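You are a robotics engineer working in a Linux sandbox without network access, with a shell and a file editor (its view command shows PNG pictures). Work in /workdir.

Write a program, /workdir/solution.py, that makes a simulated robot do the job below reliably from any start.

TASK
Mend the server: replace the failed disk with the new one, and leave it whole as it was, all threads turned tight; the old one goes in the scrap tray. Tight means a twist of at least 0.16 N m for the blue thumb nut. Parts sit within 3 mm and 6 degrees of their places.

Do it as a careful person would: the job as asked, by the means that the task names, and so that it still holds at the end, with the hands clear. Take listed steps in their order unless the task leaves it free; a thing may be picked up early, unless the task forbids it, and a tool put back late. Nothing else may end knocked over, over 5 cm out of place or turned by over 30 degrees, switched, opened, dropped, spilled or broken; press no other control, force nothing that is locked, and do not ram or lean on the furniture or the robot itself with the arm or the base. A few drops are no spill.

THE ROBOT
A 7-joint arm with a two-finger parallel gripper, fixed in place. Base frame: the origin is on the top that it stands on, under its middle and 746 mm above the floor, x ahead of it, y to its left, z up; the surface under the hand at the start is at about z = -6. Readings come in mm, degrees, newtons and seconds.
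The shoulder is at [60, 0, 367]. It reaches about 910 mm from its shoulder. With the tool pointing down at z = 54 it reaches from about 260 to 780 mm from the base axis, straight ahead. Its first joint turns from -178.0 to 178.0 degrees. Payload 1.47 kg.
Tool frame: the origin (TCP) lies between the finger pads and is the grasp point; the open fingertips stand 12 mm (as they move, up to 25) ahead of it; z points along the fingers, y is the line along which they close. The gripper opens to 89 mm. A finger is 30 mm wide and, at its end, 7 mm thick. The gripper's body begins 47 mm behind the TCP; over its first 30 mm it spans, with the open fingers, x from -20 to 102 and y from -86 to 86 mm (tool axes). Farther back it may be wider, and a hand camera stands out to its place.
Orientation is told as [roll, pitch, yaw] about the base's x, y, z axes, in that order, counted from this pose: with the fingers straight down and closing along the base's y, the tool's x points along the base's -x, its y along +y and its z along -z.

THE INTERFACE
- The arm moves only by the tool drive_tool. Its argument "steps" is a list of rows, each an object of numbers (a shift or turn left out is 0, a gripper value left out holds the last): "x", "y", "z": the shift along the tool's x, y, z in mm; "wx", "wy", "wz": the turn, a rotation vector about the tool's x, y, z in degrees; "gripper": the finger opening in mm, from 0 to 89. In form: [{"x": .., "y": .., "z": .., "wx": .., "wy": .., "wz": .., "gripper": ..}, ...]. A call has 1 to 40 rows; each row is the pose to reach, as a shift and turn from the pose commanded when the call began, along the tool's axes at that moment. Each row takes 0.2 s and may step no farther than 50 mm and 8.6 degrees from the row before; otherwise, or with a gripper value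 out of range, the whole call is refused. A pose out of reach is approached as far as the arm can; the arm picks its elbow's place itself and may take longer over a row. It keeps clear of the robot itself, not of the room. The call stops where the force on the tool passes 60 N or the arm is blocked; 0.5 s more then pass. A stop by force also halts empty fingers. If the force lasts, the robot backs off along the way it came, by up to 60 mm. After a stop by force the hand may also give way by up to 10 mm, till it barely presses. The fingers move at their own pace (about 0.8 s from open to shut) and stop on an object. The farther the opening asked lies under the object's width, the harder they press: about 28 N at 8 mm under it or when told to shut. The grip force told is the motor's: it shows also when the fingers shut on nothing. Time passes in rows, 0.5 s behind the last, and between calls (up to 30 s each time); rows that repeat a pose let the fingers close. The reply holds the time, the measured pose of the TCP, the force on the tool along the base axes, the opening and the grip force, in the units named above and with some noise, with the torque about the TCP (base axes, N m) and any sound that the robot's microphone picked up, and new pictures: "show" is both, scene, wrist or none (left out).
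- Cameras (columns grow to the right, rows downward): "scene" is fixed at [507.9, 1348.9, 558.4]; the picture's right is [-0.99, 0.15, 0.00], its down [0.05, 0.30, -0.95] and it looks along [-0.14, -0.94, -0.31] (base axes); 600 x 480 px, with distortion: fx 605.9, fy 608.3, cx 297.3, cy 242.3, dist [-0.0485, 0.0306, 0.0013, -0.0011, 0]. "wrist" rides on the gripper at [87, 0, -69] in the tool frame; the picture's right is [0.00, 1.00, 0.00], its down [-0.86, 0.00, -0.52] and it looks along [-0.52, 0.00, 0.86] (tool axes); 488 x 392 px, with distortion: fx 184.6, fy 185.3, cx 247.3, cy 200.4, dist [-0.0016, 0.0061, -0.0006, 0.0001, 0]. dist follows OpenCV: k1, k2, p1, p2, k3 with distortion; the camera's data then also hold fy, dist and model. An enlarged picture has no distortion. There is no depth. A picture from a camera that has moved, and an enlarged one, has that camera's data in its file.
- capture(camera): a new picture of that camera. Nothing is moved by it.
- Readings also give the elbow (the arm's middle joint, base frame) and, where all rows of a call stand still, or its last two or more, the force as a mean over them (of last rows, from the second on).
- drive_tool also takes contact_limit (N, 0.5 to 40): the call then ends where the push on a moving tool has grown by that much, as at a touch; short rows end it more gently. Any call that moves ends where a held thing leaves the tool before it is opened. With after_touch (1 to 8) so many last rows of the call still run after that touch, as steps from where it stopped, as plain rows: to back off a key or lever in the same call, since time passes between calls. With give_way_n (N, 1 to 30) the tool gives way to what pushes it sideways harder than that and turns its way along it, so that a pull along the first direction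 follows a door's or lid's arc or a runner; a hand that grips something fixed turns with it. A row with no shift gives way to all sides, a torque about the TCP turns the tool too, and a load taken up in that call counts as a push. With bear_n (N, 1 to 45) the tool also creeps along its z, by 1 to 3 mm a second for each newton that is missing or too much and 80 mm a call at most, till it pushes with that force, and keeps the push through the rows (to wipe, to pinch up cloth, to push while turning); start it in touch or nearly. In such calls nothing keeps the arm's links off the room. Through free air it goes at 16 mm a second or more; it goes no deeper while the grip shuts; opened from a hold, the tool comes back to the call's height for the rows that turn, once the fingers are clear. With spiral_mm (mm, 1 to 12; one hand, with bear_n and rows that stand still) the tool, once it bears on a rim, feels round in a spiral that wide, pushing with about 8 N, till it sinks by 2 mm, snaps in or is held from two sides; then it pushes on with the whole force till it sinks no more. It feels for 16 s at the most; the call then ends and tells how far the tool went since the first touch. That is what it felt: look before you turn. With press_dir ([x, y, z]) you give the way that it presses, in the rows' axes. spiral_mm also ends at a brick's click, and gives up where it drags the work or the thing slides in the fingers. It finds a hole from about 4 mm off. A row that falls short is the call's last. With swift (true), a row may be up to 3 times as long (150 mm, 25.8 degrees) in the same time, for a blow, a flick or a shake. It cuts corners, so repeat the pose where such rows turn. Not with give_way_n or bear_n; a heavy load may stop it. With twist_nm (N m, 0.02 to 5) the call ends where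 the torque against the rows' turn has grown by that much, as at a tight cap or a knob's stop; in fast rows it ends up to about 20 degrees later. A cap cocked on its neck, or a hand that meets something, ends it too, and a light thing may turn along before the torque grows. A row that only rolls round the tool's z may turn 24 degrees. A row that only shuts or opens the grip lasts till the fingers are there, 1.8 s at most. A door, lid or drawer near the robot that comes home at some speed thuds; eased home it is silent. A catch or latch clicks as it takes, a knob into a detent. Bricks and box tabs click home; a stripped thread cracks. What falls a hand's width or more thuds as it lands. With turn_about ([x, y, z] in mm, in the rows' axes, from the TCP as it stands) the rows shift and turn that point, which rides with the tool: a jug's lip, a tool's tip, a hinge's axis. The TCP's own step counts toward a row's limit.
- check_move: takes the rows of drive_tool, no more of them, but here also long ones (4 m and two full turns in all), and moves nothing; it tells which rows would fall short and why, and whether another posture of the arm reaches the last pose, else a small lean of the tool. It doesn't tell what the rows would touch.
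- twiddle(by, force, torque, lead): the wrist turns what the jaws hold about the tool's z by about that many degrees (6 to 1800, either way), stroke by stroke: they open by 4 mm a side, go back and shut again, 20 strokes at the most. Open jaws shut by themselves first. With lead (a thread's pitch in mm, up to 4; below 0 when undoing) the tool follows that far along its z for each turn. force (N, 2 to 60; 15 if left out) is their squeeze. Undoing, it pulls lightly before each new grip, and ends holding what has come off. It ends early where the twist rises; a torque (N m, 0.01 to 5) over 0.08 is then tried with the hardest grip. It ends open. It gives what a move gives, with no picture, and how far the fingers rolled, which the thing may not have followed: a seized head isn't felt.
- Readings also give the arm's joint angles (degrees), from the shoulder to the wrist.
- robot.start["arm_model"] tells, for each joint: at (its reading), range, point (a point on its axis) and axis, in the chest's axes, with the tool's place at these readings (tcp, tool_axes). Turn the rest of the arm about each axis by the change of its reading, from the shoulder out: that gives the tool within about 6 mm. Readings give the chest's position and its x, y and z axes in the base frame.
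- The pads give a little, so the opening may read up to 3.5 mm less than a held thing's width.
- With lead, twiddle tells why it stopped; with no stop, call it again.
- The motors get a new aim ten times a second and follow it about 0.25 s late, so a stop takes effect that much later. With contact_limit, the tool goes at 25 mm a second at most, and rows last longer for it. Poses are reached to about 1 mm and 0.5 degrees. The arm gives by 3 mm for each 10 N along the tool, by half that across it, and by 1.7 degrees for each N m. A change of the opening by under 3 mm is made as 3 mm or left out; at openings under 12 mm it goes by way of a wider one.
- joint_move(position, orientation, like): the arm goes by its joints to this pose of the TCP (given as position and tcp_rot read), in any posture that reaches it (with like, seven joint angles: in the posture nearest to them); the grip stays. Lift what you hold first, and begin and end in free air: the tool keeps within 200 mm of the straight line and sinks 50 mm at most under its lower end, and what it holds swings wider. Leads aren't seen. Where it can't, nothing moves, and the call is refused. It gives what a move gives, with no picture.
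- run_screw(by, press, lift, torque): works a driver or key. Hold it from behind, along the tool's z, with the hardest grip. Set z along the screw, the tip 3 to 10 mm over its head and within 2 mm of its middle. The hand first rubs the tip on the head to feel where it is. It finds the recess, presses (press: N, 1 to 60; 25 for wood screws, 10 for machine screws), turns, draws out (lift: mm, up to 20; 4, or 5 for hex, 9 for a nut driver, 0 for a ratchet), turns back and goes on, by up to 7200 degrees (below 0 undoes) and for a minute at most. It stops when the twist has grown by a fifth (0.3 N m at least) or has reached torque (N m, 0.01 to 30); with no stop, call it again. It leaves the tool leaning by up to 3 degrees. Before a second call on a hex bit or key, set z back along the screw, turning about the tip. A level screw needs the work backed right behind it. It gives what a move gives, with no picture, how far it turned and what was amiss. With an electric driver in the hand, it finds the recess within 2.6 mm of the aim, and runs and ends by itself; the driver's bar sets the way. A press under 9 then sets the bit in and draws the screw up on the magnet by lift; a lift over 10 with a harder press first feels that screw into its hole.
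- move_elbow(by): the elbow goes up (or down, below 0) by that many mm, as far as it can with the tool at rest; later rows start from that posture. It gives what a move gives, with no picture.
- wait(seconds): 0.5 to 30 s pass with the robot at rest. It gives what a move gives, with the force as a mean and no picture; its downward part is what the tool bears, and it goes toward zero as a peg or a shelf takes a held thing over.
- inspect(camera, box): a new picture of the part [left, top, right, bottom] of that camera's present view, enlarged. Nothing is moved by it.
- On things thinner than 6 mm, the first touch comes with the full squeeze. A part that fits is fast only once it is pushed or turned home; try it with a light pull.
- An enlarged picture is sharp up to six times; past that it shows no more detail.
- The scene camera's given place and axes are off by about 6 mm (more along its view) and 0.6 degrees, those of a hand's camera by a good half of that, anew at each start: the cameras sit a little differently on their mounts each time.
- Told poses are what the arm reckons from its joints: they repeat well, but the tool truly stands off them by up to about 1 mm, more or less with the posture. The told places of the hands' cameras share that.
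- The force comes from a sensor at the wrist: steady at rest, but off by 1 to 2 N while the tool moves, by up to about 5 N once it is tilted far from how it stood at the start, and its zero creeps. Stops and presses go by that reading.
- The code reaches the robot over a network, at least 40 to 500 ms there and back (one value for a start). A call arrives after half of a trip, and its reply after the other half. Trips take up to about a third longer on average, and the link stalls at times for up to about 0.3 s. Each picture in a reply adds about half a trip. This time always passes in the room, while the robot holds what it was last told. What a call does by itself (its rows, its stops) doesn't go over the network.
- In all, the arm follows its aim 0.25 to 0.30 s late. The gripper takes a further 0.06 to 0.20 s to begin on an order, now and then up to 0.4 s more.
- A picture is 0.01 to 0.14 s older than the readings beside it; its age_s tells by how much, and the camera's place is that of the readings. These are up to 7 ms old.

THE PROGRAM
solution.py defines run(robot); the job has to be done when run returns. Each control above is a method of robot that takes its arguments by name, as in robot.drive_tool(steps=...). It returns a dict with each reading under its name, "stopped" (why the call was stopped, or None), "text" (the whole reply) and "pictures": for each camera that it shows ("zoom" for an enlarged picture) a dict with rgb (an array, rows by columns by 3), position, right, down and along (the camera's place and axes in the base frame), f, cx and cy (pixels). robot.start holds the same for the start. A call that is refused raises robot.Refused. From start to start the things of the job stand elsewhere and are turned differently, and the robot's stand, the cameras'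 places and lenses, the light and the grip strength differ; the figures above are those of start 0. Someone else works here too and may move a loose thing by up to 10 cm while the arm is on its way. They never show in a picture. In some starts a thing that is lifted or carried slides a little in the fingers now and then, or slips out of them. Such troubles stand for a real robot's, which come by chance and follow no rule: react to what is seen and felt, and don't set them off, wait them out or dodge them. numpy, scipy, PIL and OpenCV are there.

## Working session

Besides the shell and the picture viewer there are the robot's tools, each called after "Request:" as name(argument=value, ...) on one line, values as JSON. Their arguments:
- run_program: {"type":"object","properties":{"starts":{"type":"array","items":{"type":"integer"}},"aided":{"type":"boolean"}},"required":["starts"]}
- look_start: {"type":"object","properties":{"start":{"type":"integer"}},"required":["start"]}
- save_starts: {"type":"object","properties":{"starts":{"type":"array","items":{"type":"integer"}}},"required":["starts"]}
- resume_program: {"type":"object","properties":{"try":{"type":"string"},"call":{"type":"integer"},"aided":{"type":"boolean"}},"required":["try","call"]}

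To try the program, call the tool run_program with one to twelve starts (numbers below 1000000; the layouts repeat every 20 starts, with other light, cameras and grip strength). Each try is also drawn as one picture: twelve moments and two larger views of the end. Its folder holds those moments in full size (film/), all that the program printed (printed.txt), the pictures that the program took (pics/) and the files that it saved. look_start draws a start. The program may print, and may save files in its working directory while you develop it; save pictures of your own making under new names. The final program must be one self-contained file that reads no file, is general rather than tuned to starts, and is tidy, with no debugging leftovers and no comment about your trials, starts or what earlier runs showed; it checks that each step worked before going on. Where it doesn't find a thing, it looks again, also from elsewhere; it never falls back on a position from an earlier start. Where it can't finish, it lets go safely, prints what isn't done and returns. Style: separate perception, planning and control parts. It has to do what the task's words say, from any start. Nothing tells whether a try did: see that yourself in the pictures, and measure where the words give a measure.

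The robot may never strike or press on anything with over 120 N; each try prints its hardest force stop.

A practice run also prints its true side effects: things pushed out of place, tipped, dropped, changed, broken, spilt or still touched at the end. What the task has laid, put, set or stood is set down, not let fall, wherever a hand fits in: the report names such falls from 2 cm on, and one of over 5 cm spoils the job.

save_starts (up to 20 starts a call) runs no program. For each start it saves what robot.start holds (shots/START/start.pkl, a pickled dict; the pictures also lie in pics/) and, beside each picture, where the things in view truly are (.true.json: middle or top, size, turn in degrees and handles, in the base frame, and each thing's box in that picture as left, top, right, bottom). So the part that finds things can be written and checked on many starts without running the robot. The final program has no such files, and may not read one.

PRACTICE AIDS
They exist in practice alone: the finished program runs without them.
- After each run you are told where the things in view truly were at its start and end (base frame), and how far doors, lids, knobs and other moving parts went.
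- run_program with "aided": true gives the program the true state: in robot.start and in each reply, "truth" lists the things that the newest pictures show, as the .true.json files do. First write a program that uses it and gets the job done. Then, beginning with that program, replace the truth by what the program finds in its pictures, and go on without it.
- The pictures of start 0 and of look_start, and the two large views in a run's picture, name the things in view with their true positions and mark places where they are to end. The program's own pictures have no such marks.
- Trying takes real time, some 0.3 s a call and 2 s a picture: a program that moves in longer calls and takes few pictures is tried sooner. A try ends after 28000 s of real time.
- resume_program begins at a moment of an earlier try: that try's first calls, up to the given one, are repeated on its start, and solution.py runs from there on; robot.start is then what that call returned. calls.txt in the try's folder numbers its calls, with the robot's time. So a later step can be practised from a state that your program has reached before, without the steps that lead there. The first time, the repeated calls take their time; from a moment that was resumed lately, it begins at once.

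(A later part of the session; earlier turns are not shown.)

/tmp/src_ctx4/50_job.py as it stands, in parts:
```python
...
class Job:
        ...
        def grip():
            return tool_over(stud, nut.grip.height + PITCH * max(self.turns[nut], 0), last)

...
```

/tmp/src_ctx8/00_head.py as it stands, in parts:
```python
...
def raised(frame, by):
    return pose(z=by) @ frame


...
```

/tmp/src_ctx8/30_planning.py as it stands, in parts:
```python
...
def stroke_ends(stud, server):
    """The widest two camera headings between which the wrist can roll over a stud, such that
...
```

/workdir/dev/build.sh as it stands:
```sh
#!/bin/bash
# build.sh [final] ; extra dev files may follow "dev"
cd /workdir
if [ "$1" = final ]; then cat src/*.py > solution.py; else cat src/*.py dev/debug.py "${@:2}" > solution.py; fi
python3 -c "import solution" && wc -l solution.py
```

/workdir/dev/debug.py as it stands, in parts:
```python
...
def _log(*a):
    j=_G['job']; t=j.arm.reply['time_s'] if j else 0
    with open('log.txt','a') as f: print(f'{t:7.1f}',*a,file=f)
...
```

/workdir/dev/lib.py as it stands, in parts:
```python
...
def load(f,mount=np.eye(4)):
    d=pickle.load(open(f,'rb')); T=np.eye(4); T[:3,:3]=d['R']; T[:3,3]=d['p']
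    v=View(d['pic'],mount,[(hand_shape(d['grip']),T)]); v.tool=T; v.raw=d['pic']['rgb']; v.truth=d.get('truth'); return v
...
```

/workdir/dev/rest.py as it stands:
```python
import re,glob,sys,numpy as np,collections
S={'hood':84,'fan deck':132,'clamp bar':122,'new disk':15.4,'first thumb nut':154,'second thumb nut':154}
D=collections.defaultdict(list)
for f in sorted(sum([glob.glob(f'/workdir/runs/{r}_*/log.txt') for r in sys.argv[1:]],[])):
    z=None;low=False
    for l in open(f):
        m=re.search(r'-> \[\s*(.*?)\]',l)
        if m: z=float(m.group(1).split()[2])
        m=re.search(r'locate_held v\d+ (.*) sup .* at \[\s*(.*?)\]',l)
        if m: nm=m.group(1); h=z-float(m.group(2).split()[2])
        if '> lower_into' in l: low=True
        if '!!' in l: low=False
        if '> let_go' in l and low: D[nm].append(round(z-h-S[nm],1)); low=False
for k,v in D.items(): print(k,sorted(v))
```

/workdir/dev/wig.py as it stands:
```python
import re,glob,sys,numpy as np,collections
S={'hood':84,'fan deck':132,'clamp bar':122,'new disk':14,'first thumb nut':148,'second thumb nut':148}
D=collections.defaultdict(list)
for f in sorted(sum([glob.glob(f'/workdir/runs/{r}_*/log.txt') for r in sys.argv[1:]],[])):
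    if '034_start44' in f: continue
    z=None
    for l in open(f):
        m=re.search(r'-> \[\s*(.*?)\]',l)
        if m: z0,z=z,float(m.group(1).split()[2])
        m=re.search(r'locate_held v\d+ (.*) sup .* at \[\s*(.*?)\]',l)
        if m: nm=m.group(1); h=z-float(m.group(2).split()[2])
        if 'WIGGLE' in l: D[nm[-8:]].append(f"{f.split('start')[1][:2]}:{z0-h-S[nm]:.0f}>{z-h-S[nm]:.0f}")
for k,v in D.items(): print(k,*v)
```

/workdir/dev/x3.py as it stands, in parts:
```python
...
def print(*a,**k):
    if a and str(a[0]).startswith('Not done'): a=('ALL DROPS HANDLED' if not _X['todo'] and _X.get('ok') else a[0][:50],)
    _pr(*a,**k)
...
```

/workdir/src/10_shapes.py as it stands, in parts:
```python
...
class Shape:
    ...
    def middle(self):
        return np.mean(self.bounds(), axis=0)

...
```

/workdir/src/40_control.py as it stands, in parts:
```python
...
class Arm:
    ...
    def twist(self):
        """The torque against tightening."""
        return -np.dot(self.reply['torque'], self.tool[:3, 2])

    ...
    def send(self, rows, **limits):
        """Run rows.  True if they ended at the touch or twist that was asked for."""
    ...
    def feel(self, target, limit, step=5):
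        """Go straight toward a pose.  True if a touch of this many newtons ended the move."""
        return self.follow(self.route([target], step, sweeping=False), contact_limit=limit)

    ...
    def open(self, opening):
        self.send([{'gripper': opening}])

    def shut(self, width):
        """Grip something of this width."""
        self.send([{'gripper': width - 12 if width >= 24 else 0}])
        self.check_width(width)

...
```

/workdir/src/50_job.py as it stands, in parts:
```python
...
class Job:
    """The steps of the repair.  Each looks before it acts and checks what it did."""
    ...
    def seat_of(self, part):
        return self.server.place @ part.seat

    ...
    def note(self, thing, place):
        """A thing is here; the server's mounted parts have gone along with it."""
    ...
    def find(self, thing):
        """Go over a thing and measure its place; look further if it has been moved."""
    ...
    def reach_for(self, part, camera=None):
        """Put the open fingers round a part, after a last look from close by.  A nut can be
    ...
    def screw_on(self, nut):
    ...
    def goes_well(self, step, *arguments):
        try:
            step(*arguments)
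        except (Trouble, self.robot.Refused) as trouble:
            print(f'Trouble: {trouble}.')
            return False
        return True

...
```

Request:
run_program(starts=[61,62,63,64,65,66,67,68,69,70,71,72])

```text
start 61: the program ran to its end; ended at 1085 s after 590 calls; force stops 0; side effects: none; picture: runs/037_start61/film.png
truly, at the start (base frame, mm): silver hood middle [400.0, -339.0, 122.0], turned -77.0 degrees; new disk middle [415.0, -489.0, 52.0], turned -77.0 degrees; blue thumb nut middle [386.0, -282.0, 153.0], turned -77.0 degrees; blue thumb nut middle [413.0, -395.0, 153.0], turned -77.0 degrees; scrap tray top [449.0, -589.0, 2.0], turned -77.0 degrees
truly, at the end (base frame, mm): silver hood middle [400.0, -339.0, 122.0], turned -77.0 degrees; blue thumb nut middle [386.0, -282.0, 153.0], turned 72.0 degrees; blue thumb nut middle [412.0, -395.0, 153.0], turned 29.0 degrees; failed disk middle [447.0, -588.0, 5.0], turned 164.0 degrees; scrap tray top [449.0, -589.0, 2.0], turned -77.0 degrees; server case middle [399.0, -339.0, 78.0], turned -77.0 degrees; small green work tray middle [409.0, -336.0, 9.0], turned -77.0 degrees; server leaflet middle [668.0, -217.0, 124.0], turned -81.0 degrees; scrap tray middle [449.0, -589.0, 13.0], turned -77.0 degrees
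The server is mended.
t 1084.8

start 62: the program ran to its end; ended at 1119 s after 568 calls; force stops 0; side effects: none; picture: runs/037_start62/film.png
truly, at the start (base frame, mm): silver hood middle [501.0, -157.0, 130.0], turned -179.0 degrees; new disk middle [351.0, -139.0, 59.0], turned -179.0 degrees; blue thumb nut middle [559.0, -157.0, 162.0], turned 2.0 degrees; blue thumb nut middle [443.0, -158.0, 162.0], turned -99.0 degrees; scrap tray top [246.0, -150.0, 9.0], turned -179.0 degrees; server case middle [501.0, -157.0, 85.0], turned -179.0 degrees; server leaflet middle [565.0, -434.0, 132.0], turned -176.0 degrees; small green work tray middle [501.0, -167.0, 16.0], turned -179.0 degrees
truly, at the end (base frame, mm): silver hood middle [501.0, -158.0, 129.0], turned -179.0 degrees; blue thumb nut middle [558.0, -157.0, 161.0], turned 93.0 degrees; blue thumb nut middle [442.0, -159.0, 161.0], turned -138.0 degrees; failed disk middle [246.0, -159.0, 13.0], turned -112.0 degrees; scrap tray top [246.0, -151.0, 9.0], turned -179.0 degrees; server case middle [500.0, -158.0, 85.0], turned -179.0 degrees; small green work tray middle [501.0, -168.0, 16.0], turned -179.0 degrees; server leaflet middle [565.0, -434.0, 132.0], turned -176.0 degrees; scrap tray middle [246.0, -151.0, 20.0], turned -179.0 degrees
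The server is mended.
t 1119.4

start 63: the program ran to its end; ended at 997 s after 574 calls; force stops 0; side effects: none; picture: runs/037_start63/film.png
truly, at the start (base frame, mm): silver hood middle [488.0, -177.0, 127.0], turned 175.0 degrees; new disk middle [341.0, -144.0, 57.0], turned 175.0 degrees; blue thumb nut middle [546.0, -183.0, 159.0], turned 175.0 degrees; blue thumb nut middle [430.0, -172.0, 159.0], turned 175.0 degrees; scrap tray top [235.0, -144.0, 7.0], turned 175.0 degrees; server case middle [488.0, -177.0, 83.0], turned 175.0 degrees; small green work tray middle [487.0, -187.0, 14.0], turned 175.0 degrees
truly, at the end (base frame, mm): silver hood middle [487.0, -178.0, 127.0], turned 175.0 degrees; blue thumb nut middle [545.0, -182.0, 159.0], turned -97.0 degrees; blue thumb nut middle [430.0, -172.0, 159.0], turned -59.0 degrees; failed disk middle [234.0, -151.0, 11.0], turned -118.0 degrees; scrap tray top [235.0, -144.0, 7.0], turned 175.0 degrees; server case middle [488.0, -177.0, 83.0], turned 175.0 degrees; small green work tray middle [487.0, -187.0, 14.0], turned 175.0 degrees; server leaflet middle [493.0, -486.0, 130.0], turned 178.0 degrees; scrap tray middle [235.0, -144.0, 18.0], turned 175.0 degrees
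The server is mended.
t 996.8

start 64: the program ran to its end; ended at 1502 s after 749 calls; force stops 0; side effects: none; picture: runs/037_start64/film.png
truly, at the start (base frame, mm): silver hood middle [401.0, -303.0, 128.0], turned -59.0 degrees; new disk middle [462.0, -442.0, 57.0], turned -59.0 degrees; blue thumb nut middle [371.0, -254.0, 159.0], turned -59.0 degrees; blue thumb nut middle [431.0, -353.0, 159.0], turned -59.0 degrees; scrap tray top [525.0, -526.0, 7.0], turned -59.0 degrees; server case middle [401.0, -303.0, 83.0], turned -59.0 degrees; small green work tray middle [410.0, -298.0, 14.0], turned -59.0 degrees; scrap tray middle [525.0, -526.0, 18.0], turned -59.0 degrees
truly, at the end (base frame, mm): silver hood middle [401.0, -303.0, 127.0], turned -59.0 degrees; blue thumb nut middle [370.0, -254.0, 159.0], turned 28.0 degrees; blue thumb nut middle [430.0, -353.0, 159.0], turned 132.0 degrees; failed disk middle [520.0, -530.0, 11.0], turned -132.0 degrees; scrap tray top [525.0, -526.0, 7.0], turned -59.0 degrees; server case middle [400.0, -303.0, 83.0], turned -59.0 degrees; small green work tray middle [410.0, -298.0, 14.0], turned -59.0 degrees; server leaflet middle [638.0, -137.0, 130.0], turned -53.0 degrees; scrap tray middle [525.0, -526.0, 18.0], turned -59.0 degrees
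Trouble: stopped in row 6: the held thing left the tool.
Trouble: stopped in row 7: the held thing left the tool.
Trouble: stopped in row 5: the held thing left the tool.
Trouble: stopped in row 8: the held thing left the tool.
The server is mended.
t 1502.2

start 65: the program ran to its end; ended at 1130 s after 573 calls; force stops 0; side effects: none; picture: runs/037_start65/film.png
truly, at the start (base frame, mm): silver hood middle [538.0, -179.0, 125.0], turned -171.0 degrees; new disk middle [387.0, -182.0, 54.0], turned -171.0 degrees; blue thumb nut middle [595.0, -170.0, 157.0], turned -110.0 degrees; blue thumb nut middle [481.0, -188.0, 157.0], turned 46.0 degrees; scrap tray top [285.0, -208.0, 4.0], turned -171.0 degrees; scrap tray middle [285.0, -208.0, 15.0], turned -171.0 degrees; server case middle [538.0, -179.0, 80.0], turned -171.0 degrees; small green work tray middle [540.0, -189.0, 11.0], turned -171.0 degrees
truly, at the end (base frame, mm): silver hood middle [539.0, -180.0, 124.0], turned -170.0 degrees; blue thumb nut middle [595.0, -170.0, 156.0], turned 89.0 degrees; blue thumb nut middle [481.0, -189.0, 156.0], turned 46.0 degrees; failed disk middle [284.0, -215.0, 8.0], turned -123.0 degrees; scrap tray top [285.0, -208.0, 4.0], turned -171.0 degrees; server case middle [538.0, -180.0, 80.0], turned -171.0 degrees; small green work tray middle [540.0, -189.0, 11.0], turned -171.0 degrees; server leaflet middle [653.0, -469.0, 127.0], turned -176.0 degrees; scrap tray middle [285.0, -208.0, 15.0], turned -171.0 degrees
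The server is mended.
t 1130.3

start 66: the program ran to its end; ended at 1032 s after 584 calls; force stops 0; side effects: none; picture: runs/037_start66/film.png
truly, at the start (base frame, mm): silver hood middle [492.0, -103.0, 126.0], turned -177.0 degrees; new disk middle [341.0, -90.0, 55.0], turned -177.0 degrees; blue thumb nut middle [550.0, -100.0, 158.0], turned 107.0 degrees; blue thumb nut middle [434.0, -106.0, 158.0], turned 89.0 degrees; scrap tray top [237.0, -106.0, 5.0], turned -177.0 degrees
truly, at the end (base frame, mm): silver hood middle [493.0, -101.0, 125.0], turned -177.0 degrees; blue thumb nut middle [550.0, -99.0, 157.0], turned 3.0 degrees; blue thumb nut middle [434.0, -105.0, 157.0], turned -17.0 degrees; failed disk middle [239.0, -111.0, 9.0], turned -92.0 degrees; scrap tray top [237.0, -105.0, 5.0], turned -177.0 degrees; server case middle [492.0, -102.0, 81.0], turned -177.0 degrees; small green work tray middle [493.0, -112.0, 12.0], turned -177.0 degrees; server leaflet middle [517.0, -383.0, 128.0], turned -179.0 degrees; scrap tray middle [237.0, -105.0, 16.0], turned -177.0 degrees
The server is mended.
t 1031.5

start 67: the program ran to its end; ended at 1112 s after 597 calls; force stops 0; side effects: none; picture: runs/037_start67/film.png
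truly, at the start (base frame, mm): silver hood middle [304.0, -399.0, 126.0], turned -82.0 degrees; new disk middle [306.0, -551.0, 56.0], turned -82.0 degrees; blue thumb nut middle [296.0, -342.0, 158.0], turned -39.0 degrees; blue thumb nut middle [312.0, -457.0, 159.0], turned -106.0 degrees; scrap tray top [331.0, -653.0, 6.0], turned -82.0 degrees; server case middle [304.0, -399.0, 82.0], turned -82.0 degrees
truly, at the end (base frame, mm): silver hood middle [304.0, -399.0, 126.0], turned -82.0 degrees; blue thumb nut middle [296.0, -341.0, 157.0], turned -148.0 degrees; blue thumb nut middle [312.0, -456.0, 157.0], turned -154.0 degrees; failed disk middle [325.0, -653.0, 9.0], turned -180.0 degrees; scrap tray top [331.0, -653.0, 6.0], turned -82.0 degrees; server case middle [304.0, -399.0, 82.0], turned -82.0 degrees; small green work tray middle [314.0, -398.0, 13.0], turned -82.0 degrees; scrap tray middle [331.0, -653.0, 17.0], turned -82.0 degrees; server leaflet middle [628.0, -433.0, 128.0], turned -79.0 degrees
The server is mended.
t 1111.8

start 68: the program ran to its end; ended at 1062 s after 594 calls; force stops 0; side effects: none; picture: runs/037_start68/film.png
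truly, at the start (base frame, mm): silver hood middle [436.0, -275.0, 127.0], turned -59.0 degrees; new disk middle [495.0, -414.0, 56.0], turned -59.0 degrees; blue thumb nut middle [406.0, -225.0, 158.0], turned -59.0 degrees; blue thumb nut middle [465.0, -325.0, 158.0], turned -59.0 degrees; scrap tray top [557.0, -499.0, 6.0], turned -59.0 degrees; server case middle [436.0, -275.0, 82.0], turned -59.0 degrees; small green work tray middle [444.0, -270.0, 13.0], turned -59.0 degrees
truly, at the end (base frame, mm): silver hood middle [435.0, -275.0, 126.0], turned -59.0 degrees; blue thumb nut middle [405.0, -225.0, 158.0], turned -113.0 degrees; blue thumb nut middle [464.0, -325.0, 158.0], turned -171.0 degrees; failed disk middle [551.0, -501.0, 10.0], turned -162.0 degrees; scrap tray top [557.0, -499.0, 6.0], turned -59.0 degrees; server case middle [435.0, -275.0, 82.0], turned -59.0 degrees; small green work tray middle [444.0, -270.0, 13.0], turned -59.0 degrees; server leaflet middle [654.0, -43.0, 129.0], turned -61.0 degrees; scrap tray middle [557.0, -499.0, 17.0], turned -59.0 degrees
Trouble: stopped in row 7: the held thing left the tool.
The server is mended.
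t 1062.2

start 69: the program ran to its end; ended at 1005 s after 566 calls; force stops 0; side effects: none; picture: runs/037_start69/film.png
truly, at the start (base frame, mm): silver hood middle [395.0, -269.0, 130.0], turned 180.0 degrees; new disk middle [246.0, -247.0, 59.0], turned 180.0 degrees; blue thumb nut middle [453.0, -269.0, 161.0], turned 180.0 degrees; blue thumb nut middle [337.0, -268.0, 161.0], turned -90.0 degrees; scrap tray top [141.0, -256.0, 9.0], turned 180.0 degrees; server case middle [395.0, -269.0, 85.0], turned 180.0 degrees; small green work tray middle [395.0, -279.0, 16.0], turned 180.0 degrees; server leaflet middle [372.0, -577.0, 132.0], turned 179.0 degrees; scrap tray middle [141.0, -256.0, 20.0], turned 180.0 degrees
truly, at the end (base frame, mm): silver hood middle [395.0, -267.0, 130.0], turned 180.0 degrees; blue thumb nut middle [453.0, -268.0, 161.0], turned -69.0 degrees; blue thumb nut middle [337.0, -267.0, 161.0], turned -125.0 degrees; failed disk middle [140.0, -261.0, 13.0], turned -116.0 degrees; scrap tray top [140.0, -256.0, 9.0], turned 180.0 degrees; server case middle [395.0, -268.0, 85.0], turned 179.0 degrees; small green work tray middle [395.0, -278.0, 16.0], turned 180.0 degrees; server leaflet middle [372.0, -577.0, 132.0], turned 179.0 degrees; scrap tray middle [140.0, -256.0, 20.0], turned 180.0 degrees
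The server is mended.
t 1004.7

start 70: the program ran to its end; ended at 1140 s after 576 calls; force stops 0; side effects: none; picture: runs/037_start70/film.png
truly, at the start (base frame, mm): silver hood middle [497.0, -176.0, 124.0], turned -173.0 degrees; new disk middle [346.0, -174.0, 53.0], turned -173.0 degrees; blue thumb nut middle [555.0, -169.0, 155.0], turned -173.0 degrees; blue thumb nut middle [440.0, -183.0, 156.0], turned 119.0 degrees; scrap tray top [243.0, -197.0, 3.0], turned -173.0 degrees; server leaflet middle [439.0, -465.0, 126.0], turned -169.0 degrees; server case middle [497.0, -176.0, 79.0], turned -173.0 degrees; small green work tray middle [499.0, -186.0, 10.0], turned -173.0 degrees; scrap tray middle [243.0, -197.0, 14.0], turned -173.0 degrees
truly, at the end (base frame, mm): silver hood middle [499.0, -176.0, 124.0], turned -174.0 degrees; blue thumb nut middle [556.0, -169.0, 155.0], turned -138.0 degrees; blue thumb nut middle [441.0, -183.0, 155.0], turned -170.0 degrees; failed disk middle [245.0, -204.0, 7.0], turned -89.0 degrees; scrap tray top [243.0, -197.0, 3.0], turned -173.0 degrees; server case middle [498.0, -176.0, 79.0], turned -173.0 degrees; small green work tray middle [499.0, -186.0, 10.0], turned -173.0 degrees; server leaflet middle [439.0, -465.0, 126.0], turned -169.0 degrees; scrap tray middle [243.0, -197.0, 14.0], turned -173.0 degrees
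The server is mended.
t 1140.2

start 71: the program ran to its end; ended at 1172 s after 564 calls; force stops 0; side effects: none; picture: runs/037_start71/film.png
truly, at the start (base frame, mm): silver hood middle [416.0, -225.0, 123.0], turned -176.0 degrees; new disk middle [265.0, -216.0, 52.0], turned -176.0 degrees; blue thumb nut middle [474.0, -221.0, 154.0], turned -176.0 degrees; blue thumb nut middle [358.0, -230.0, 154.0], turned -176.0 degrees; scrap tray top [161.0, -234.0, 2.0], turned -176.0 degrees; server case middle [416.0, -225.0, 78.0], turned -176.0 degrees; small green work tray middle [417.0, -235.0, 9.0], turned -176.0 degrees
truly, at the end (base frame, mm): silver hood middle [417.0, -226.0, 122.0], turned -176.0 degrees; blue thumb nut middle [474.0, -221.0, 154.0], turned -69.0 degrees; blue thumb nut middle [358.0, -230.0, 154.0], turned -7.0 degrees; failed disk middle [162.0, -241.0, 6.0], turned -106.0 degrees; scrap tray top [161.0, -234.0, 2.0], turned -176.0 degrees; server case middle [416.0, -225.0, 78.0], turned -176.0 degrees; small green work tray middle [417.0, -235.0, 9.0], turned -176.0 degrees; server leaflet middle [463.0, -531.0, 125.0], turned -171.0 degrees; scrap tray middle [161.0, -234.0, 13.0], turned -176.0 degrees
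The server is mended.
t 1172.0

start 72: the program ran to its end; ended at 1219 s after 603 calls; force stops 0; side effects: none; picture: runs/037_start72/film.png
truly, at the start (base frame, mm): silver hood middle [513.0, -74.0, 124.0], turned -172.0 degrees; new disk middle [361.0, -75.0, 54.0], turned -172.0 degrees; blue thumb nut middle [570.0, -65.0, 155.0], turned -50.0 degrees; blue thumb nut middle [455.0, -82.0, 156.0], turned 96.0 degrees; scrap tray top [259.0, -100.0, 4.0], turned -172.0 degrees; server case middle [513.0, -74.0, 80.0], turned -172.0 degrees; small green work tray middle [514.0, -84.0, 11.0], turned -172.0 degrees; server leaflet middle [558.0, -355.0, 126.0], turned -167.0 degrees; scrap tray middle [259.0, -100.0, 15.0], turned -172.0 degrees
truly, at the end (base frame, mm): silver hood middle [512.0, -73.0, 124.0], turned -172.0 degrees; blue thumb nut middle [570.0, -65.0, 155.0], turned 52.0 degrees; blue thumb nut middle [456.0, -82.0, 155.0], turned 35.0 degrees; failed disk middle [260.0, -109.0, 7.0], turned -103.0 degrees; scrap tray top [259.0, -100.0, 4.0], turned -172.0 degrees; server case middle [513.0, -73.0, 80.0], turned -172.0 degrees; small green work tray middle [514.0, -83.0, 11.0], turned -172.0 degrees; server leaflet middle [558.0, -355.0, 126.0], turned -167.0 degrees; scrap tray middle [259.0, -100.0, 15.0], turned -172.0 degrees
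The server is mended.
t 1218.4
```

```bash
cd /workdir; cp -r src /tmp/src_037; python3 dev/sum.py 037 | cut -c1-200; python3 dev/wig.py 037; python3 dev/rest.py 037; grep -h "calibrate \[" runs/037_*/log.txt | awk '{printf "%.2f ",$NF}'
```

```text
== 037_start61 untwist 5 wig fan de second | snd pop:fai snap:new
   tq 12:[24,27,41] 6:[20,46,39] 3:[29,31,36] 3:[38,27,33] | weak v8:scrap =0.70 
== 037_start62 untwist 4 wig first  | snd pop:fai snap:new
   tq 7:[24,30,33] 6:[22,30,29] 3:[27,21,30] | weak v8:new di=0.72 v37:clamp =0.76 v42:clamp =0.72 v65:clamp =0.74 v66:clamp =0.73 v70:clamp =0.76 
== 037_start63 untwist 2 wig hood first  | snd pop:fai snap:new
   tq 8:[23,27,31] 9:[19,25,28] 3:[23,32,27] | weak | slide v27:hood[0,0,-7,0,0,0]
== 037_start64 untwist 15 wig second | snd pop:fai snap:new
   tq 8:[22,31,30] 8:[25,28,31] 5:[22,31,28] | weak v8:scrap =0.70 v79:clamp =0.04 v80:clamp =0.23 | slide v74:newdi[0,-1,-5,0,0,0] v116:hood[0,0,-5,0,0,0]
    L172 321.8s  lift Trouble('stopped in row 6: the held thing left the tool') (hood)
    L384 577.5s  lift Trouble('stopped in row 7: the held thing left the tool') (new di)
    L411 600.9s  lift Trouble('stopped in row 5: the held thing left the tool') (new di)
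    L643 933.4s  lift Trouble('stopped in row 8: the held thing left the tool') (hood)
== 037_start65 untwist 3 wig new di | snd pop:fai snap:new
   tq 7:[25,24,28] 7:[25,30,39] 3:[28,19,29] | weak v8:scrap =0.71 | slide v27:hood[0,0,-3,0,0,0] v34:fande[0,0,-5,0,0,0] v40:clamp[0,0,-3,0,0,0]
== 037_start66 untwist 1 wig new di new di fan de second first  | snd pop:fai snap:new
   tq 11:[20,17,28] 4:[25,30,29] 6:[29,20,28] | weak v8:scrap =0.72 v66:clamp =0.44 v67:clamp =0.34 | slide v27:hood[0,0,-6,0,0,0] v34:fande[0,0,-4,0,0,0]
== 037_start67 untwist 5 wig first  | snd pop:fai snap:new
   tq 10:[25,21,33] 6:[20,21,32] 5:[20,33,31] | weak v8:scrap =0.71 v66:clamp =0.41 v67:clamp =0.46 
== 037_start68 untwist 5 wig | snd pop:fai snap:new
   tq 8:[23,28,39] 4:[32,24,47] 4:[24,32,35] | weak v8:scrap =0.73 | slide v57:failed[-6,0,-1,0,4,0]
    L208 333.2s  lift Trouble('stopped in row 7: the held thing left the tool') (fan de)
== 037_start69 untwist 2 wig fan de first  | snd pop:fai snap:new
   tq 8:[26,36,30] 4:[25,36,37] 2:[28,33] | weak v8:scrap =0.71 | slide v34:fande[0,0,-6,0,0,0] v60:newdi[0,0,-3,0,0,0]
== 037_start70 untwist 7 wig | snd pop:fai snap:new
   tq 5:[23,26,28] 5:[23,28,26] 8:[22,17,37] | weak | slide v41:clamp[0,0,-4,0,0,0]
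== 037_start71 untwist 4 wig new di new di fan de second first  | snd pop:fai snap:new
   tq 9:[28,21,26] 8:[36,21,31] 3:[26,1,30] | weak v8:scrap =0.74 v8:new di=0.76 
== 037_start72 untwist 3 wig | snd pop:fai snap:new
   tq 11:[30,27,28] 12:[12,20,18] 3:[26,39,32] 6:[32,23,29] | weak v8:scrap =0.64 v8:new di=0.76 v66:clamp =0.68 
fan deck 61:16>-1 66:15>-1 69:3>2 71:26>-1
humb nut 61:10>4 62:10>5 63:11>4 64:10>4 66:11>4 66:11>4 67:10>4 69:11>4 71:11>4 71:10>4
hood 63:4>1
new disk 65:13>0 66:22>12 66:7>-1 71:65>55 71:7>-0
new disk [-2.8, -2.7, -1.8, -1.5, -1.3, -1.2, -1.1, -0.9, -0.9, -0.9, -0.9, -0.5]
clamp bar [0.0, 0.1, 0.1, 0.2, 0.3, 0.4, 0.5, 0.7, 0.7, 0.8, 1.0, 1.0]
fan deck [-1.3, -0.8, -0.7, -0.5, -0.4, -0.3, -0.2, -0.2, -0.2, 0.0, 0.1, 1.7]
hood [0.5, 0.6, 0.8, 0.8, 0.9, 1.0, 1.1, 1.2, 1.3, 1.3, 1.4, 1.5]
second thumb nut [-2.1, -1.8, -1.8, -1.7, -1.6, -1.5, -1.5, -0.9, 0.4, 0.9, 0.9, 1.5]
first thumb nut [-2.2, -1.9, -1.9, -1.7, -1.6, -1.5, -1.5, -1.5, -1.5, -1.5, -1.4, -1.1]
0.21 0.18 0.12 0.12 0.19 0.17 0.10 0.11 0.10 0.25 0.14 0.17 
```

View /workdir/runs/037_start64/film.png

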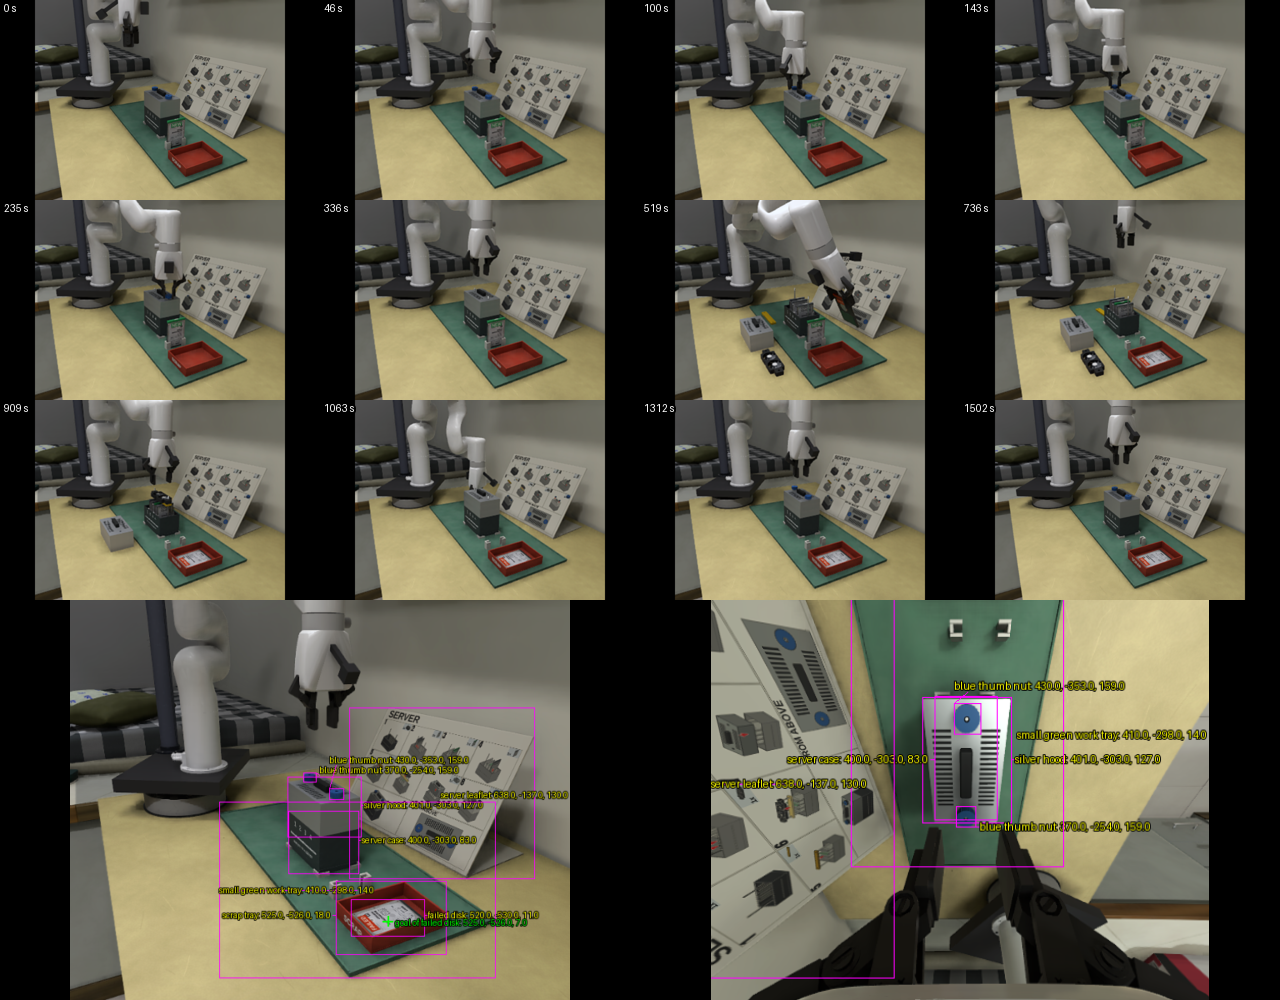

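```bash
cd /workdir; cat > dev/x6.py <<'E'

def _ang(self,nut):
    r=self.robot.inspect(camera='wrist',box=[150,150,350,390])
    t=[t for t in r['truth'] if 'nut' in t['name']]
    t=min(t,key=lambda t:np.hypot(*(np.array(t['middle'])-nut.middle())[:2])) if t else {}
    return [v for k,v in t.items() if 'turn' in k]
def _exp(self):
    arm=self.arm
    for nut in self.nuts:
        self.find(nut); _log('EXP start',_ang(self,nut))
        self.screw_on(nut); _log('EXP tightened',_ang(self,nut))
    for nut,way in zip(self.nuts,(1,-1)):
        first,last=stroke_ends(self.seat_of(nut), self.server.place)
        self.reach_for(nut,last if way>0 else first); idle=arm.twist(); arm.shut(self.grip.width); out=[]
        for w in [way*3]*8+[-6]*12+[6]*14:
            arm.send([{'wz':w}]*3); out.append(f"{w}:{_ang(self,nut)}{100*(arm.twist()-idle):.0f}")
        _log('EXP',*out); arm.open(33)
Job.steps=lambda self:[('a',self.find_server),('b',self.survey),('c',lambda:self.goes_well(_exp,self))]
E
dev/build.sh dev dev/x6.py; awk '/> tighten/{p=1;print ""} /> check_seated|gripper.: 33/{p=0} p&&/wz/{for(i=1;i<=NF;i++) if($i=="Tz") printf "%s ",$(i+1)}' runs/037_start{71,66,72}/log.txt
```

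```text
2179 solution.py

0.16 0.1 0.0 0.18 0.23 0.24 0.28 0.21 0.26 
0.21 0.13 0.09 0.13 0.26 0.36 0.21 0.31 
0.26 0.01 0.3 
0.04 0.13 0.16 0.1 0.07 0.18 0.2 0.27 0.2 0.17 0.28 
0.21 0.25 0.3 0.29 
0.0 0.18 0.24 0.29 0.2 0.28 
0.14 0.18 0.2 0.26 0.25 0.15 0.12 -0.08 0.3 0.27 0.28 
0.04 0.18 0.19 0.14 0.19 0.21 0.18 0.25 0.02 0.12 0.2 0.18 0.01 -0.13 0.02 
0.26 0.39 0.32 
0.12 0.21 0.22 0.32 0.23 0.29 
```

Request:
run_program(starts=[71,66,44], aided=true)

```text
start 71: the program ran to its end; ended at 45 s after 18 calls; force stops 0; side effects: none; picture: runs/038_start71/film.png
truly, at the start (base frame, mm): silver hood middle [416.0, -225.0, 123.0], turned -176.0 degrees; new disk middle [265.0, -216.0, 52.0], turned -176.0 degrees; blue thumb nut middle [474.0, -221.0, 154.0], turned -176.0 degrees; blue thumb nut middle [358.0, -230.0, 154.0], turned -176.0 degrees; scrap tray top [161.0, -234.0, 2.0], turned -176.0 degrees; server case middle [416.0, -225.0, 78.0], turned -176.0 degrees; small green work tray middle [417.0, -235.0, 9.0], turned -176.0 degrees
truly, at the end (base frame, mm): silver hood middle [416.0, -225.0, 123.0], turned -176.0 degrees; new disk middle [265.0, -216.0, 52.0], turned -176.0 degrees; blue thumb nut middle [474.0, -221.0, 154.0], turned -176.0 degrees; blue thumb nut middle [358.0, -230.0, 154.0], turned -176.0 degrees; scrap tray top [161.0, -234.0, 2.0], turned -176.0 degrees; server case middle [416.0, -225.0, 78.0], turned -176.0 degrees; small green work tray middle [417.0, -235.0, 9.0], turned -176.0 degrees; server leaflet middle [463.0, -531.0, 125.0], turned -171.0 degrees; scrap tray middle [161.0, -234.0, 13.0], turned -176.0 degrees
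arguments)
    ~~~~^^^^^^^^^^^^
  File "solution.py", line 2171, in _exp
    self.find(nut); _log('EXP start',_ang(self,nut))
                                     ~~~~^^^^^^^^^^
  File "solution.py", line 2166, in _ang
    t=min(t,key=lambda t:np.hypot(*(np.array(t['middle'])-nut.middle())[:2])) if t else {}
      ~~~^^^^^^^^^^^^^^^^^^^^^^^^^^^^^^^^^^^^^^^^^^^^^^^^^^^^^^^^^^^^^^^^^^^^
  File "solution.py", line 2166, in <lambda>
    t=min(t,key=lambda t:np.hypot(*(np.array(t['middle'])-nut.middle())[:2])) if t else {}
                                             ~^^^^^^^^^^
KeyError: 'middle'

t 42.7

start 66: the program ran to its end; ended at 46 s after 21 calls; force stops 0; side effects: none; picture: runs/038_start66/film.png
truly, at the start (base frame, mm): silver hood middle [492.0, -103.0, 126.0], turned -177.0 degrees; new disk middle [341.0, -90.0, 55.0], turned -177.0 degrees; blue thumb nut middle [550.0, -100.0, 158.0], turned 107.0 degrees; blue thumb nut middle [434.0, -106.0, 158.0], turned 89.0 degrees; scrap tray top [237.0, -106.0, 5.0], turned -177.0 degrees
truly, at the end (base frame, mm): silver hood middle [492.0, -103.0, 126.0], turned -177.0 degrees; new disk middle [341.0, -90.0, 55.0], turned -177.0 degrees; blue thumb nut middle [550.0, -100.0, 158.0], turned 107.0 degrees; blue thumb nut middle [434.0, -106.0, 158.0], turned 89.0 degrees; server case middle [492.0, -103.0, 81.0], turned -177.0 degrees; small green work tray middle [492.0, -113.0, 12.0], turned -177.0 degrees; server leaflet middle [517.0, -383.0, 128.0], turned -179.0 degrees; scrap tray middle [237.0, -106.0, 16.0], turned -177.0 degrees
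arguments)
    ~~~~^^^^^^^^^^^^
  File "solution.py", line 2171, in _exp
    self.find(nut); _log('EXP start',_ang(self,nut))
                                     ~~~~^^^^^^^^^^
  File "solution.py", line 2166, in _ang
    t=min(t,key=lambda t:np.hypot(*(np.array(t['middle'])-nut.middle())[:2])) if t else {}
      ~~~^^^^^^^^^^^^^^^^^^^^^^^^^^^^^^^^^^^^^^^^^^^^^^^^^^^^^^^^^^^^^^^^^^^^
  File "solution.py", line 2166, in <lambda>
    t=min(t,key=lambda t:np.hypot(*(np.array(t['middle'])-nut.middle())[:2])) if t else {}
                                             ~^^^^^^^^^^
KeyError: 'middle'

t 44.7

start 44: the program ran to its end; ended at 51 s after 22 calls; force stops 0; side effects: none; picture: runs/038_start44/film.png
truly, at the start (base frame, mm): silver hood middle [401.0, -303.0, 128.0], turned -59.0 degrees; new disk middle [462.0, -442.0, 57.0], turned -59.0 degrees; blue thumb nut middle [371.0, -254.0, 159.0], turned -59.0 degrees; blue thumb nut middle [431.0, -353.0, 159.0], turned -59.0 degrees; scrap tray top [525.0, -526.0, 7.0], turned -59.0 degrees; server leaflet middle [638.0, -137.0, 130.0], turned -53.0 degrees; server case middle [401.0, -303.0, 83.0], turned -59.0 degrees; small green work tray middle [410.0, -298.0, 14.0], turned -59.0 degrees
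truly, at the end (base frame, mm): silver hood middle [401.0, -303.0, 128.0], turned -59.0 degrees; new disk middle [462.0, -442.0, 57.0], turned -59.0 degrees; blue thumb nut middle [371.0, -254.0, 159.0], turned -59.0 degrees; blue thumb nut middle [431.0, -353.0, 159.0], turned -59.0 degrees; scrap tray top [525.0, -526.0, 7.0], turned -59.0 degrees; server case middle [401.0, -303.0, 83.0], turned -59.0 degrees; small green work tray middle [410.0, -298.0, 14.0], turned -59.0 degrees; server leaflet middle [638.0, -137.0, 130.0], turned -53.0 degrees; scrap tray middle [525.0, -526.0, 18.0], turned -59.0 degrees
arguments)
    ~~~~^^^^^^^^^^^^
  File "solution.py", line 2171, in _exp
    self.find(nut); _log('EXP start',_ang(self,nut))
                                     ~~~~^^^^^^^^^^
  File "solution.py", line 2166, in _ang
    t=min(t,key=lambda t:np.hypot(*(np.array(t['middle'])-nut.middle())[:2])) if t else {}
      ~~~^^^^^^^^^^^^^^^^^^^^^^^^^^^^^^^^^^^^^^^^^^^^^^^^^^^^^^^^^^^^^^^^^^^^
  File "solution.py", line 2166, in <lambda>
    t=min(t,key=lambda t:np.hypot(*(np.array(t['middle'])-nut.middle())[:2])) if t else {}
                                             ~^^^^^^^^^^
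KeyError: 'middle'

t 49.7
```

```bash
cd /workdir; python3 -c "
import json,glob;d=json.load(open(sorted(glob.glob('shots/1/pics/*.true.json'))[0]));print(str(d)[:420])"
```

```text
{'time_s': 0.0, 'things': [{'name': 'silver hood', 'centre': [400.0, -339.0, 122.0], 'size': [148.0, 86.0, 81.0], 'yaw': -77.0, 'tilt': 0, 'foot_top_z': [82.0, 163.0], 'box': [281, 209, 369, 284]}, {'name': 'new disk', 'centre': [415.0, -489.0, 52.0], 'size': [7.0, 70.0, 108.0], 'yaw': -77.0, 'tilt': 0, 'foot_top_z': [-2.0, 106.0], 'box': [338, 281, 382, 354]}, {'name': 'blue thumb nut', 'centre': [386.0, -282.0, 153
```

```bash
cd /workdir; cat > dev/x6.py <<'E'

def _ang(self,nut):
    r=self.robot.capture(camera='wrist')
    t=[t for t in r['truth'] if 'nut' in t['name'] and np.hypot(*(np.array(t['centre'])-nut.middle())[:2])<20]
    return int(t[0]['yaw']) if t else None
def _exp(self):
    arm=self.arm
    for nut in self.nuts:
        self.find(nut); _log('EXP start',_ang(self,nut))
        self.screw_on(nut); _log('EXP tightened',_ang(self,nut))
    for nut,way in zip(self.nuts,(1,-1)):
        first,last=stroke_ends(self.seat_of(nut), self.server.place)
        self.reach_for(nut,last-60 if way>0 else first+60); idle=arm.twist(); arm.shut(self.grip.width); out=[]
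        for w in [way*3]*8+[-6]*8+[6]*14:
            arm.send([{'wz':w}]); a=[arm.twist()]
            for k in range(2): arm.note(self.robot.wait(seconds=0.5+k)); a.append(arm.twist())
            out.append(f"{w}:{_ang(self,nut)}({','.join('%.0f'%(100*(x-idle)) for x in a)})")
        _log('EXP',*out); arm.open(33); arm.feel(raised(arm.aim,40),10)
Job.steps=lambda self:[('a',self.find_server),('b',self.survey),('c',lambda:self.goes_well(_exp,self))]
E
dev/build.sh dev dev/x6.py
```

```text
2180 solution.py
```

Request:
run_program(starts=[71,72], aided=true)

```text
start 71: the program ran to its end; ended at 488 s after 354 calls; force stops 0; side effects: none; picture: runs/039_start71/film.png
truly, at the start (base frame, mm): silver hood middle [416.0, -225.0, 123.0], turned -176.0 degrees; new disk middle [265.0, -216.0, 52.0], turned -176.0 degrees; blue thumb nut middle [474.0, -221.0, 154.0], turned -176.0 degrees; blue thumb nut middle [358.0, -230.0, 154.0], turned -176.0 degrees; scrap tray top [161.0, -234.0, 2.0], turned -176.0 degrees; server case middle [416.0, -225.0, 78.0], turned -176.0 degrees; small green work tray middle [417.0, -235.0, 9.0], turned -176.0 degrees
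truly, at the end (base frame, mm): silver hood middle [415.0, -225.0, 122.0], turned -176.0 degrees; new disk middle [265.0, -216.0, 52.0], turned -176.0 degrees; blue thumb nut middle [473.0, -221.0, 154.0], turned 96.0 degrees; blue thumb nut middle [358.0, -229.0, 154.0], turned 97.0 degrees; scrap tray top [161.0, -234.0, 2.0], turned -176.0 degrees; server case middle [415.0, -225.0, 78.0], turned -176.0 degrees; small green work tray middle [417.0, -235.0, 9.0], turned -176.0 degrees; server leaflet middle [463.0, -531.0, 125.0], turned -171.0 degrees; scrap tray middle [161.0, -234.0, 13.0], turned -176.0 degrees
The server is mended.
t 488.2

start 72: the program ran to its end; ended at 391 s after 263 calls; force stops 0; side effects: none; picture: runs/039_start72/film.png
truly, at the start (base frame, mm): silver hood middle [513.0, -74.0, 124.0], turned -172.0 degrees; new disk middle [361.0, -75.0, 54.0], turned -172.0 degrees; blue thumb nut middle [570.0, -65.0, 155.0], turned -50.0 degrees; blue thumb nut middle [455.0, -82.0, 156.0], turned 96.0 degrees; scrap tray top [259.0, -100.0, 4.0], turned -172.0 degrees; server case middle [513.0, -74.0, 80.0], turned -172.0 degrees; small green work tray middle [514.0, -84.0, 11.0], turned -172.0 degrees; server leaflet middle [558.0, -355.0, 126.0], turned -167.0 degrees; scrap tray middle [259.0, -100.0, 15.0], turned -172.0 degrees
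truly, at the end (base frame, mm): silver hood middle [513.0, -74.0, 124.0], turned -172.0 degrees; new disk middle [361.0, -75.0, 54.0], turned -172.0 degrees; blue thumb nut middle [570.0, -65.0, 155.0], turned 151.0 degrees; blue thumb nut middle [455.0, -82.0, 155.0], turned 116.0 degrees; scrap tray top [259.0, -100.0, 4.0], turned -172.0 degrees; server case middle [513.0, -73.0, 80.0], turned -172.0 degrees; small green work tray middle [514.0, -83.0, 11.0], turned -172.0 degrees; server leaflet middle [558.0, -355.0, 126.0], turned -167.0 degrees; scrap tray middle [259.0, -100.0, 15.0], turned -172.0 degrees
Trouble: the fingers met something on their way to the second thumb nut.
The server is mended.
t 390.7
```

```bash
cd /workdir; grep -h EXP runs/039_*/log.txt
```

```text
   42.5 EXP start -176
   76.7 EXP tightened 131
   76.7 EXP start -176
  133.4 EXP tightened 103
  303.3 EXP 3:131(25,-5,6) 3:130(16,12,-5) 3:130(19,-3,-6) 3:130(16,-2,-10) 3:130(10,-1,-1) 3:131(5,2,-12) 3:131(-3,4,-7) 3:130(24,9,12) -6:135(-21,-8,0) -6:141(-12,-0,-5) -6:147(-15,-4,0) -6:154(-10,-3,-2) -6:160(-10,-6,6) -6:165(2,-2,-6) -6:172(-3,-3,-2) -6:178(-4,-3,-2) 6:172(3,-0,-0) 6:166(6,4,-1) 6:160(10,3,5) 6:154(3,3,-5) 6:148(15,3,5) 6:142(17,14,-2) 6:136(21,13,1) 6:130(23,8,3) 6:125(36,14,2) 6:119(39,13,4) 6:113(32,24,9) 6:108(41,24,21) 6:102(50,8,17) 6:97(43,31,21)
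  481.6 EXP -3:107(-19,-13,-14) -3:110(-18,-10,-8) -3:114(-16,-11,-6) -3:117(-13,-1,-5) -3:120(-6,-6,-7) -3:124(-10,-3,5) -3:127(-4,-10,3) -3:130(-10,-3,-5) -6:136(-10,-7,2) -6:142(-3,-0,2) -6:148(-5,-2,-4) -6:154(-1,0,0) -6:161(-3,-3,-3) -6:167(-4,-2,-3) -6:173(-3,-4,-3) -6:179(-3,-3,-3) 6:173(-1,-2,-3) 6:167(-1,-1,-1) 6:161(-2,-4,-4) 6:155(-1,-2,-3) 6:149(1,-3,-4) 6:143(1,-1,0) 6:137(3,-0,3) 6:132(-2,-4,3) 6:125(5,-4,3) 6:119(19,1,10) 6:114(23,3,6) 6:108(19,12,1) 6:102(27,13,8) 6:96(35,13,11)
   57.7 EXP start 96
  123.5 EXP tightened 148
  123.5 EXP start -50
  186.2 EXP tightened 151
  365.7 EXP 3:148(10,-2,2) 3:148(1,-2,-5) 3:148(28,20,3) 3:146(34,11,3) 3:143(36,11,10) 3:140(29,9,16) 3:138(29,23,9) 3:135(38,7,12) -6:139(-25,-6,7) -6:145(-22,0,4) -6:151(-16,-8,-1) -6:157(-10,-2,8) -6:163(-13,-8,-2) -6:169(-4,-3,-1) -6:175(-10,2,-3) -6:-179(-7,4,-4) 6:175(9,3,5) 6:169(19,4,-3) 6:163(18,9,-1) 6:158(27,11,2) 6:152(26,1,14) 6:146(26,7,11) 6:140(33,20,17) 6:135(44,13,11) 6:129(41,17,22) 6:124(54,28,18) 6:119(56,25,12) 6:118(41,15,13) 6:117(42,23,16) 6:116(27,14,2)
```

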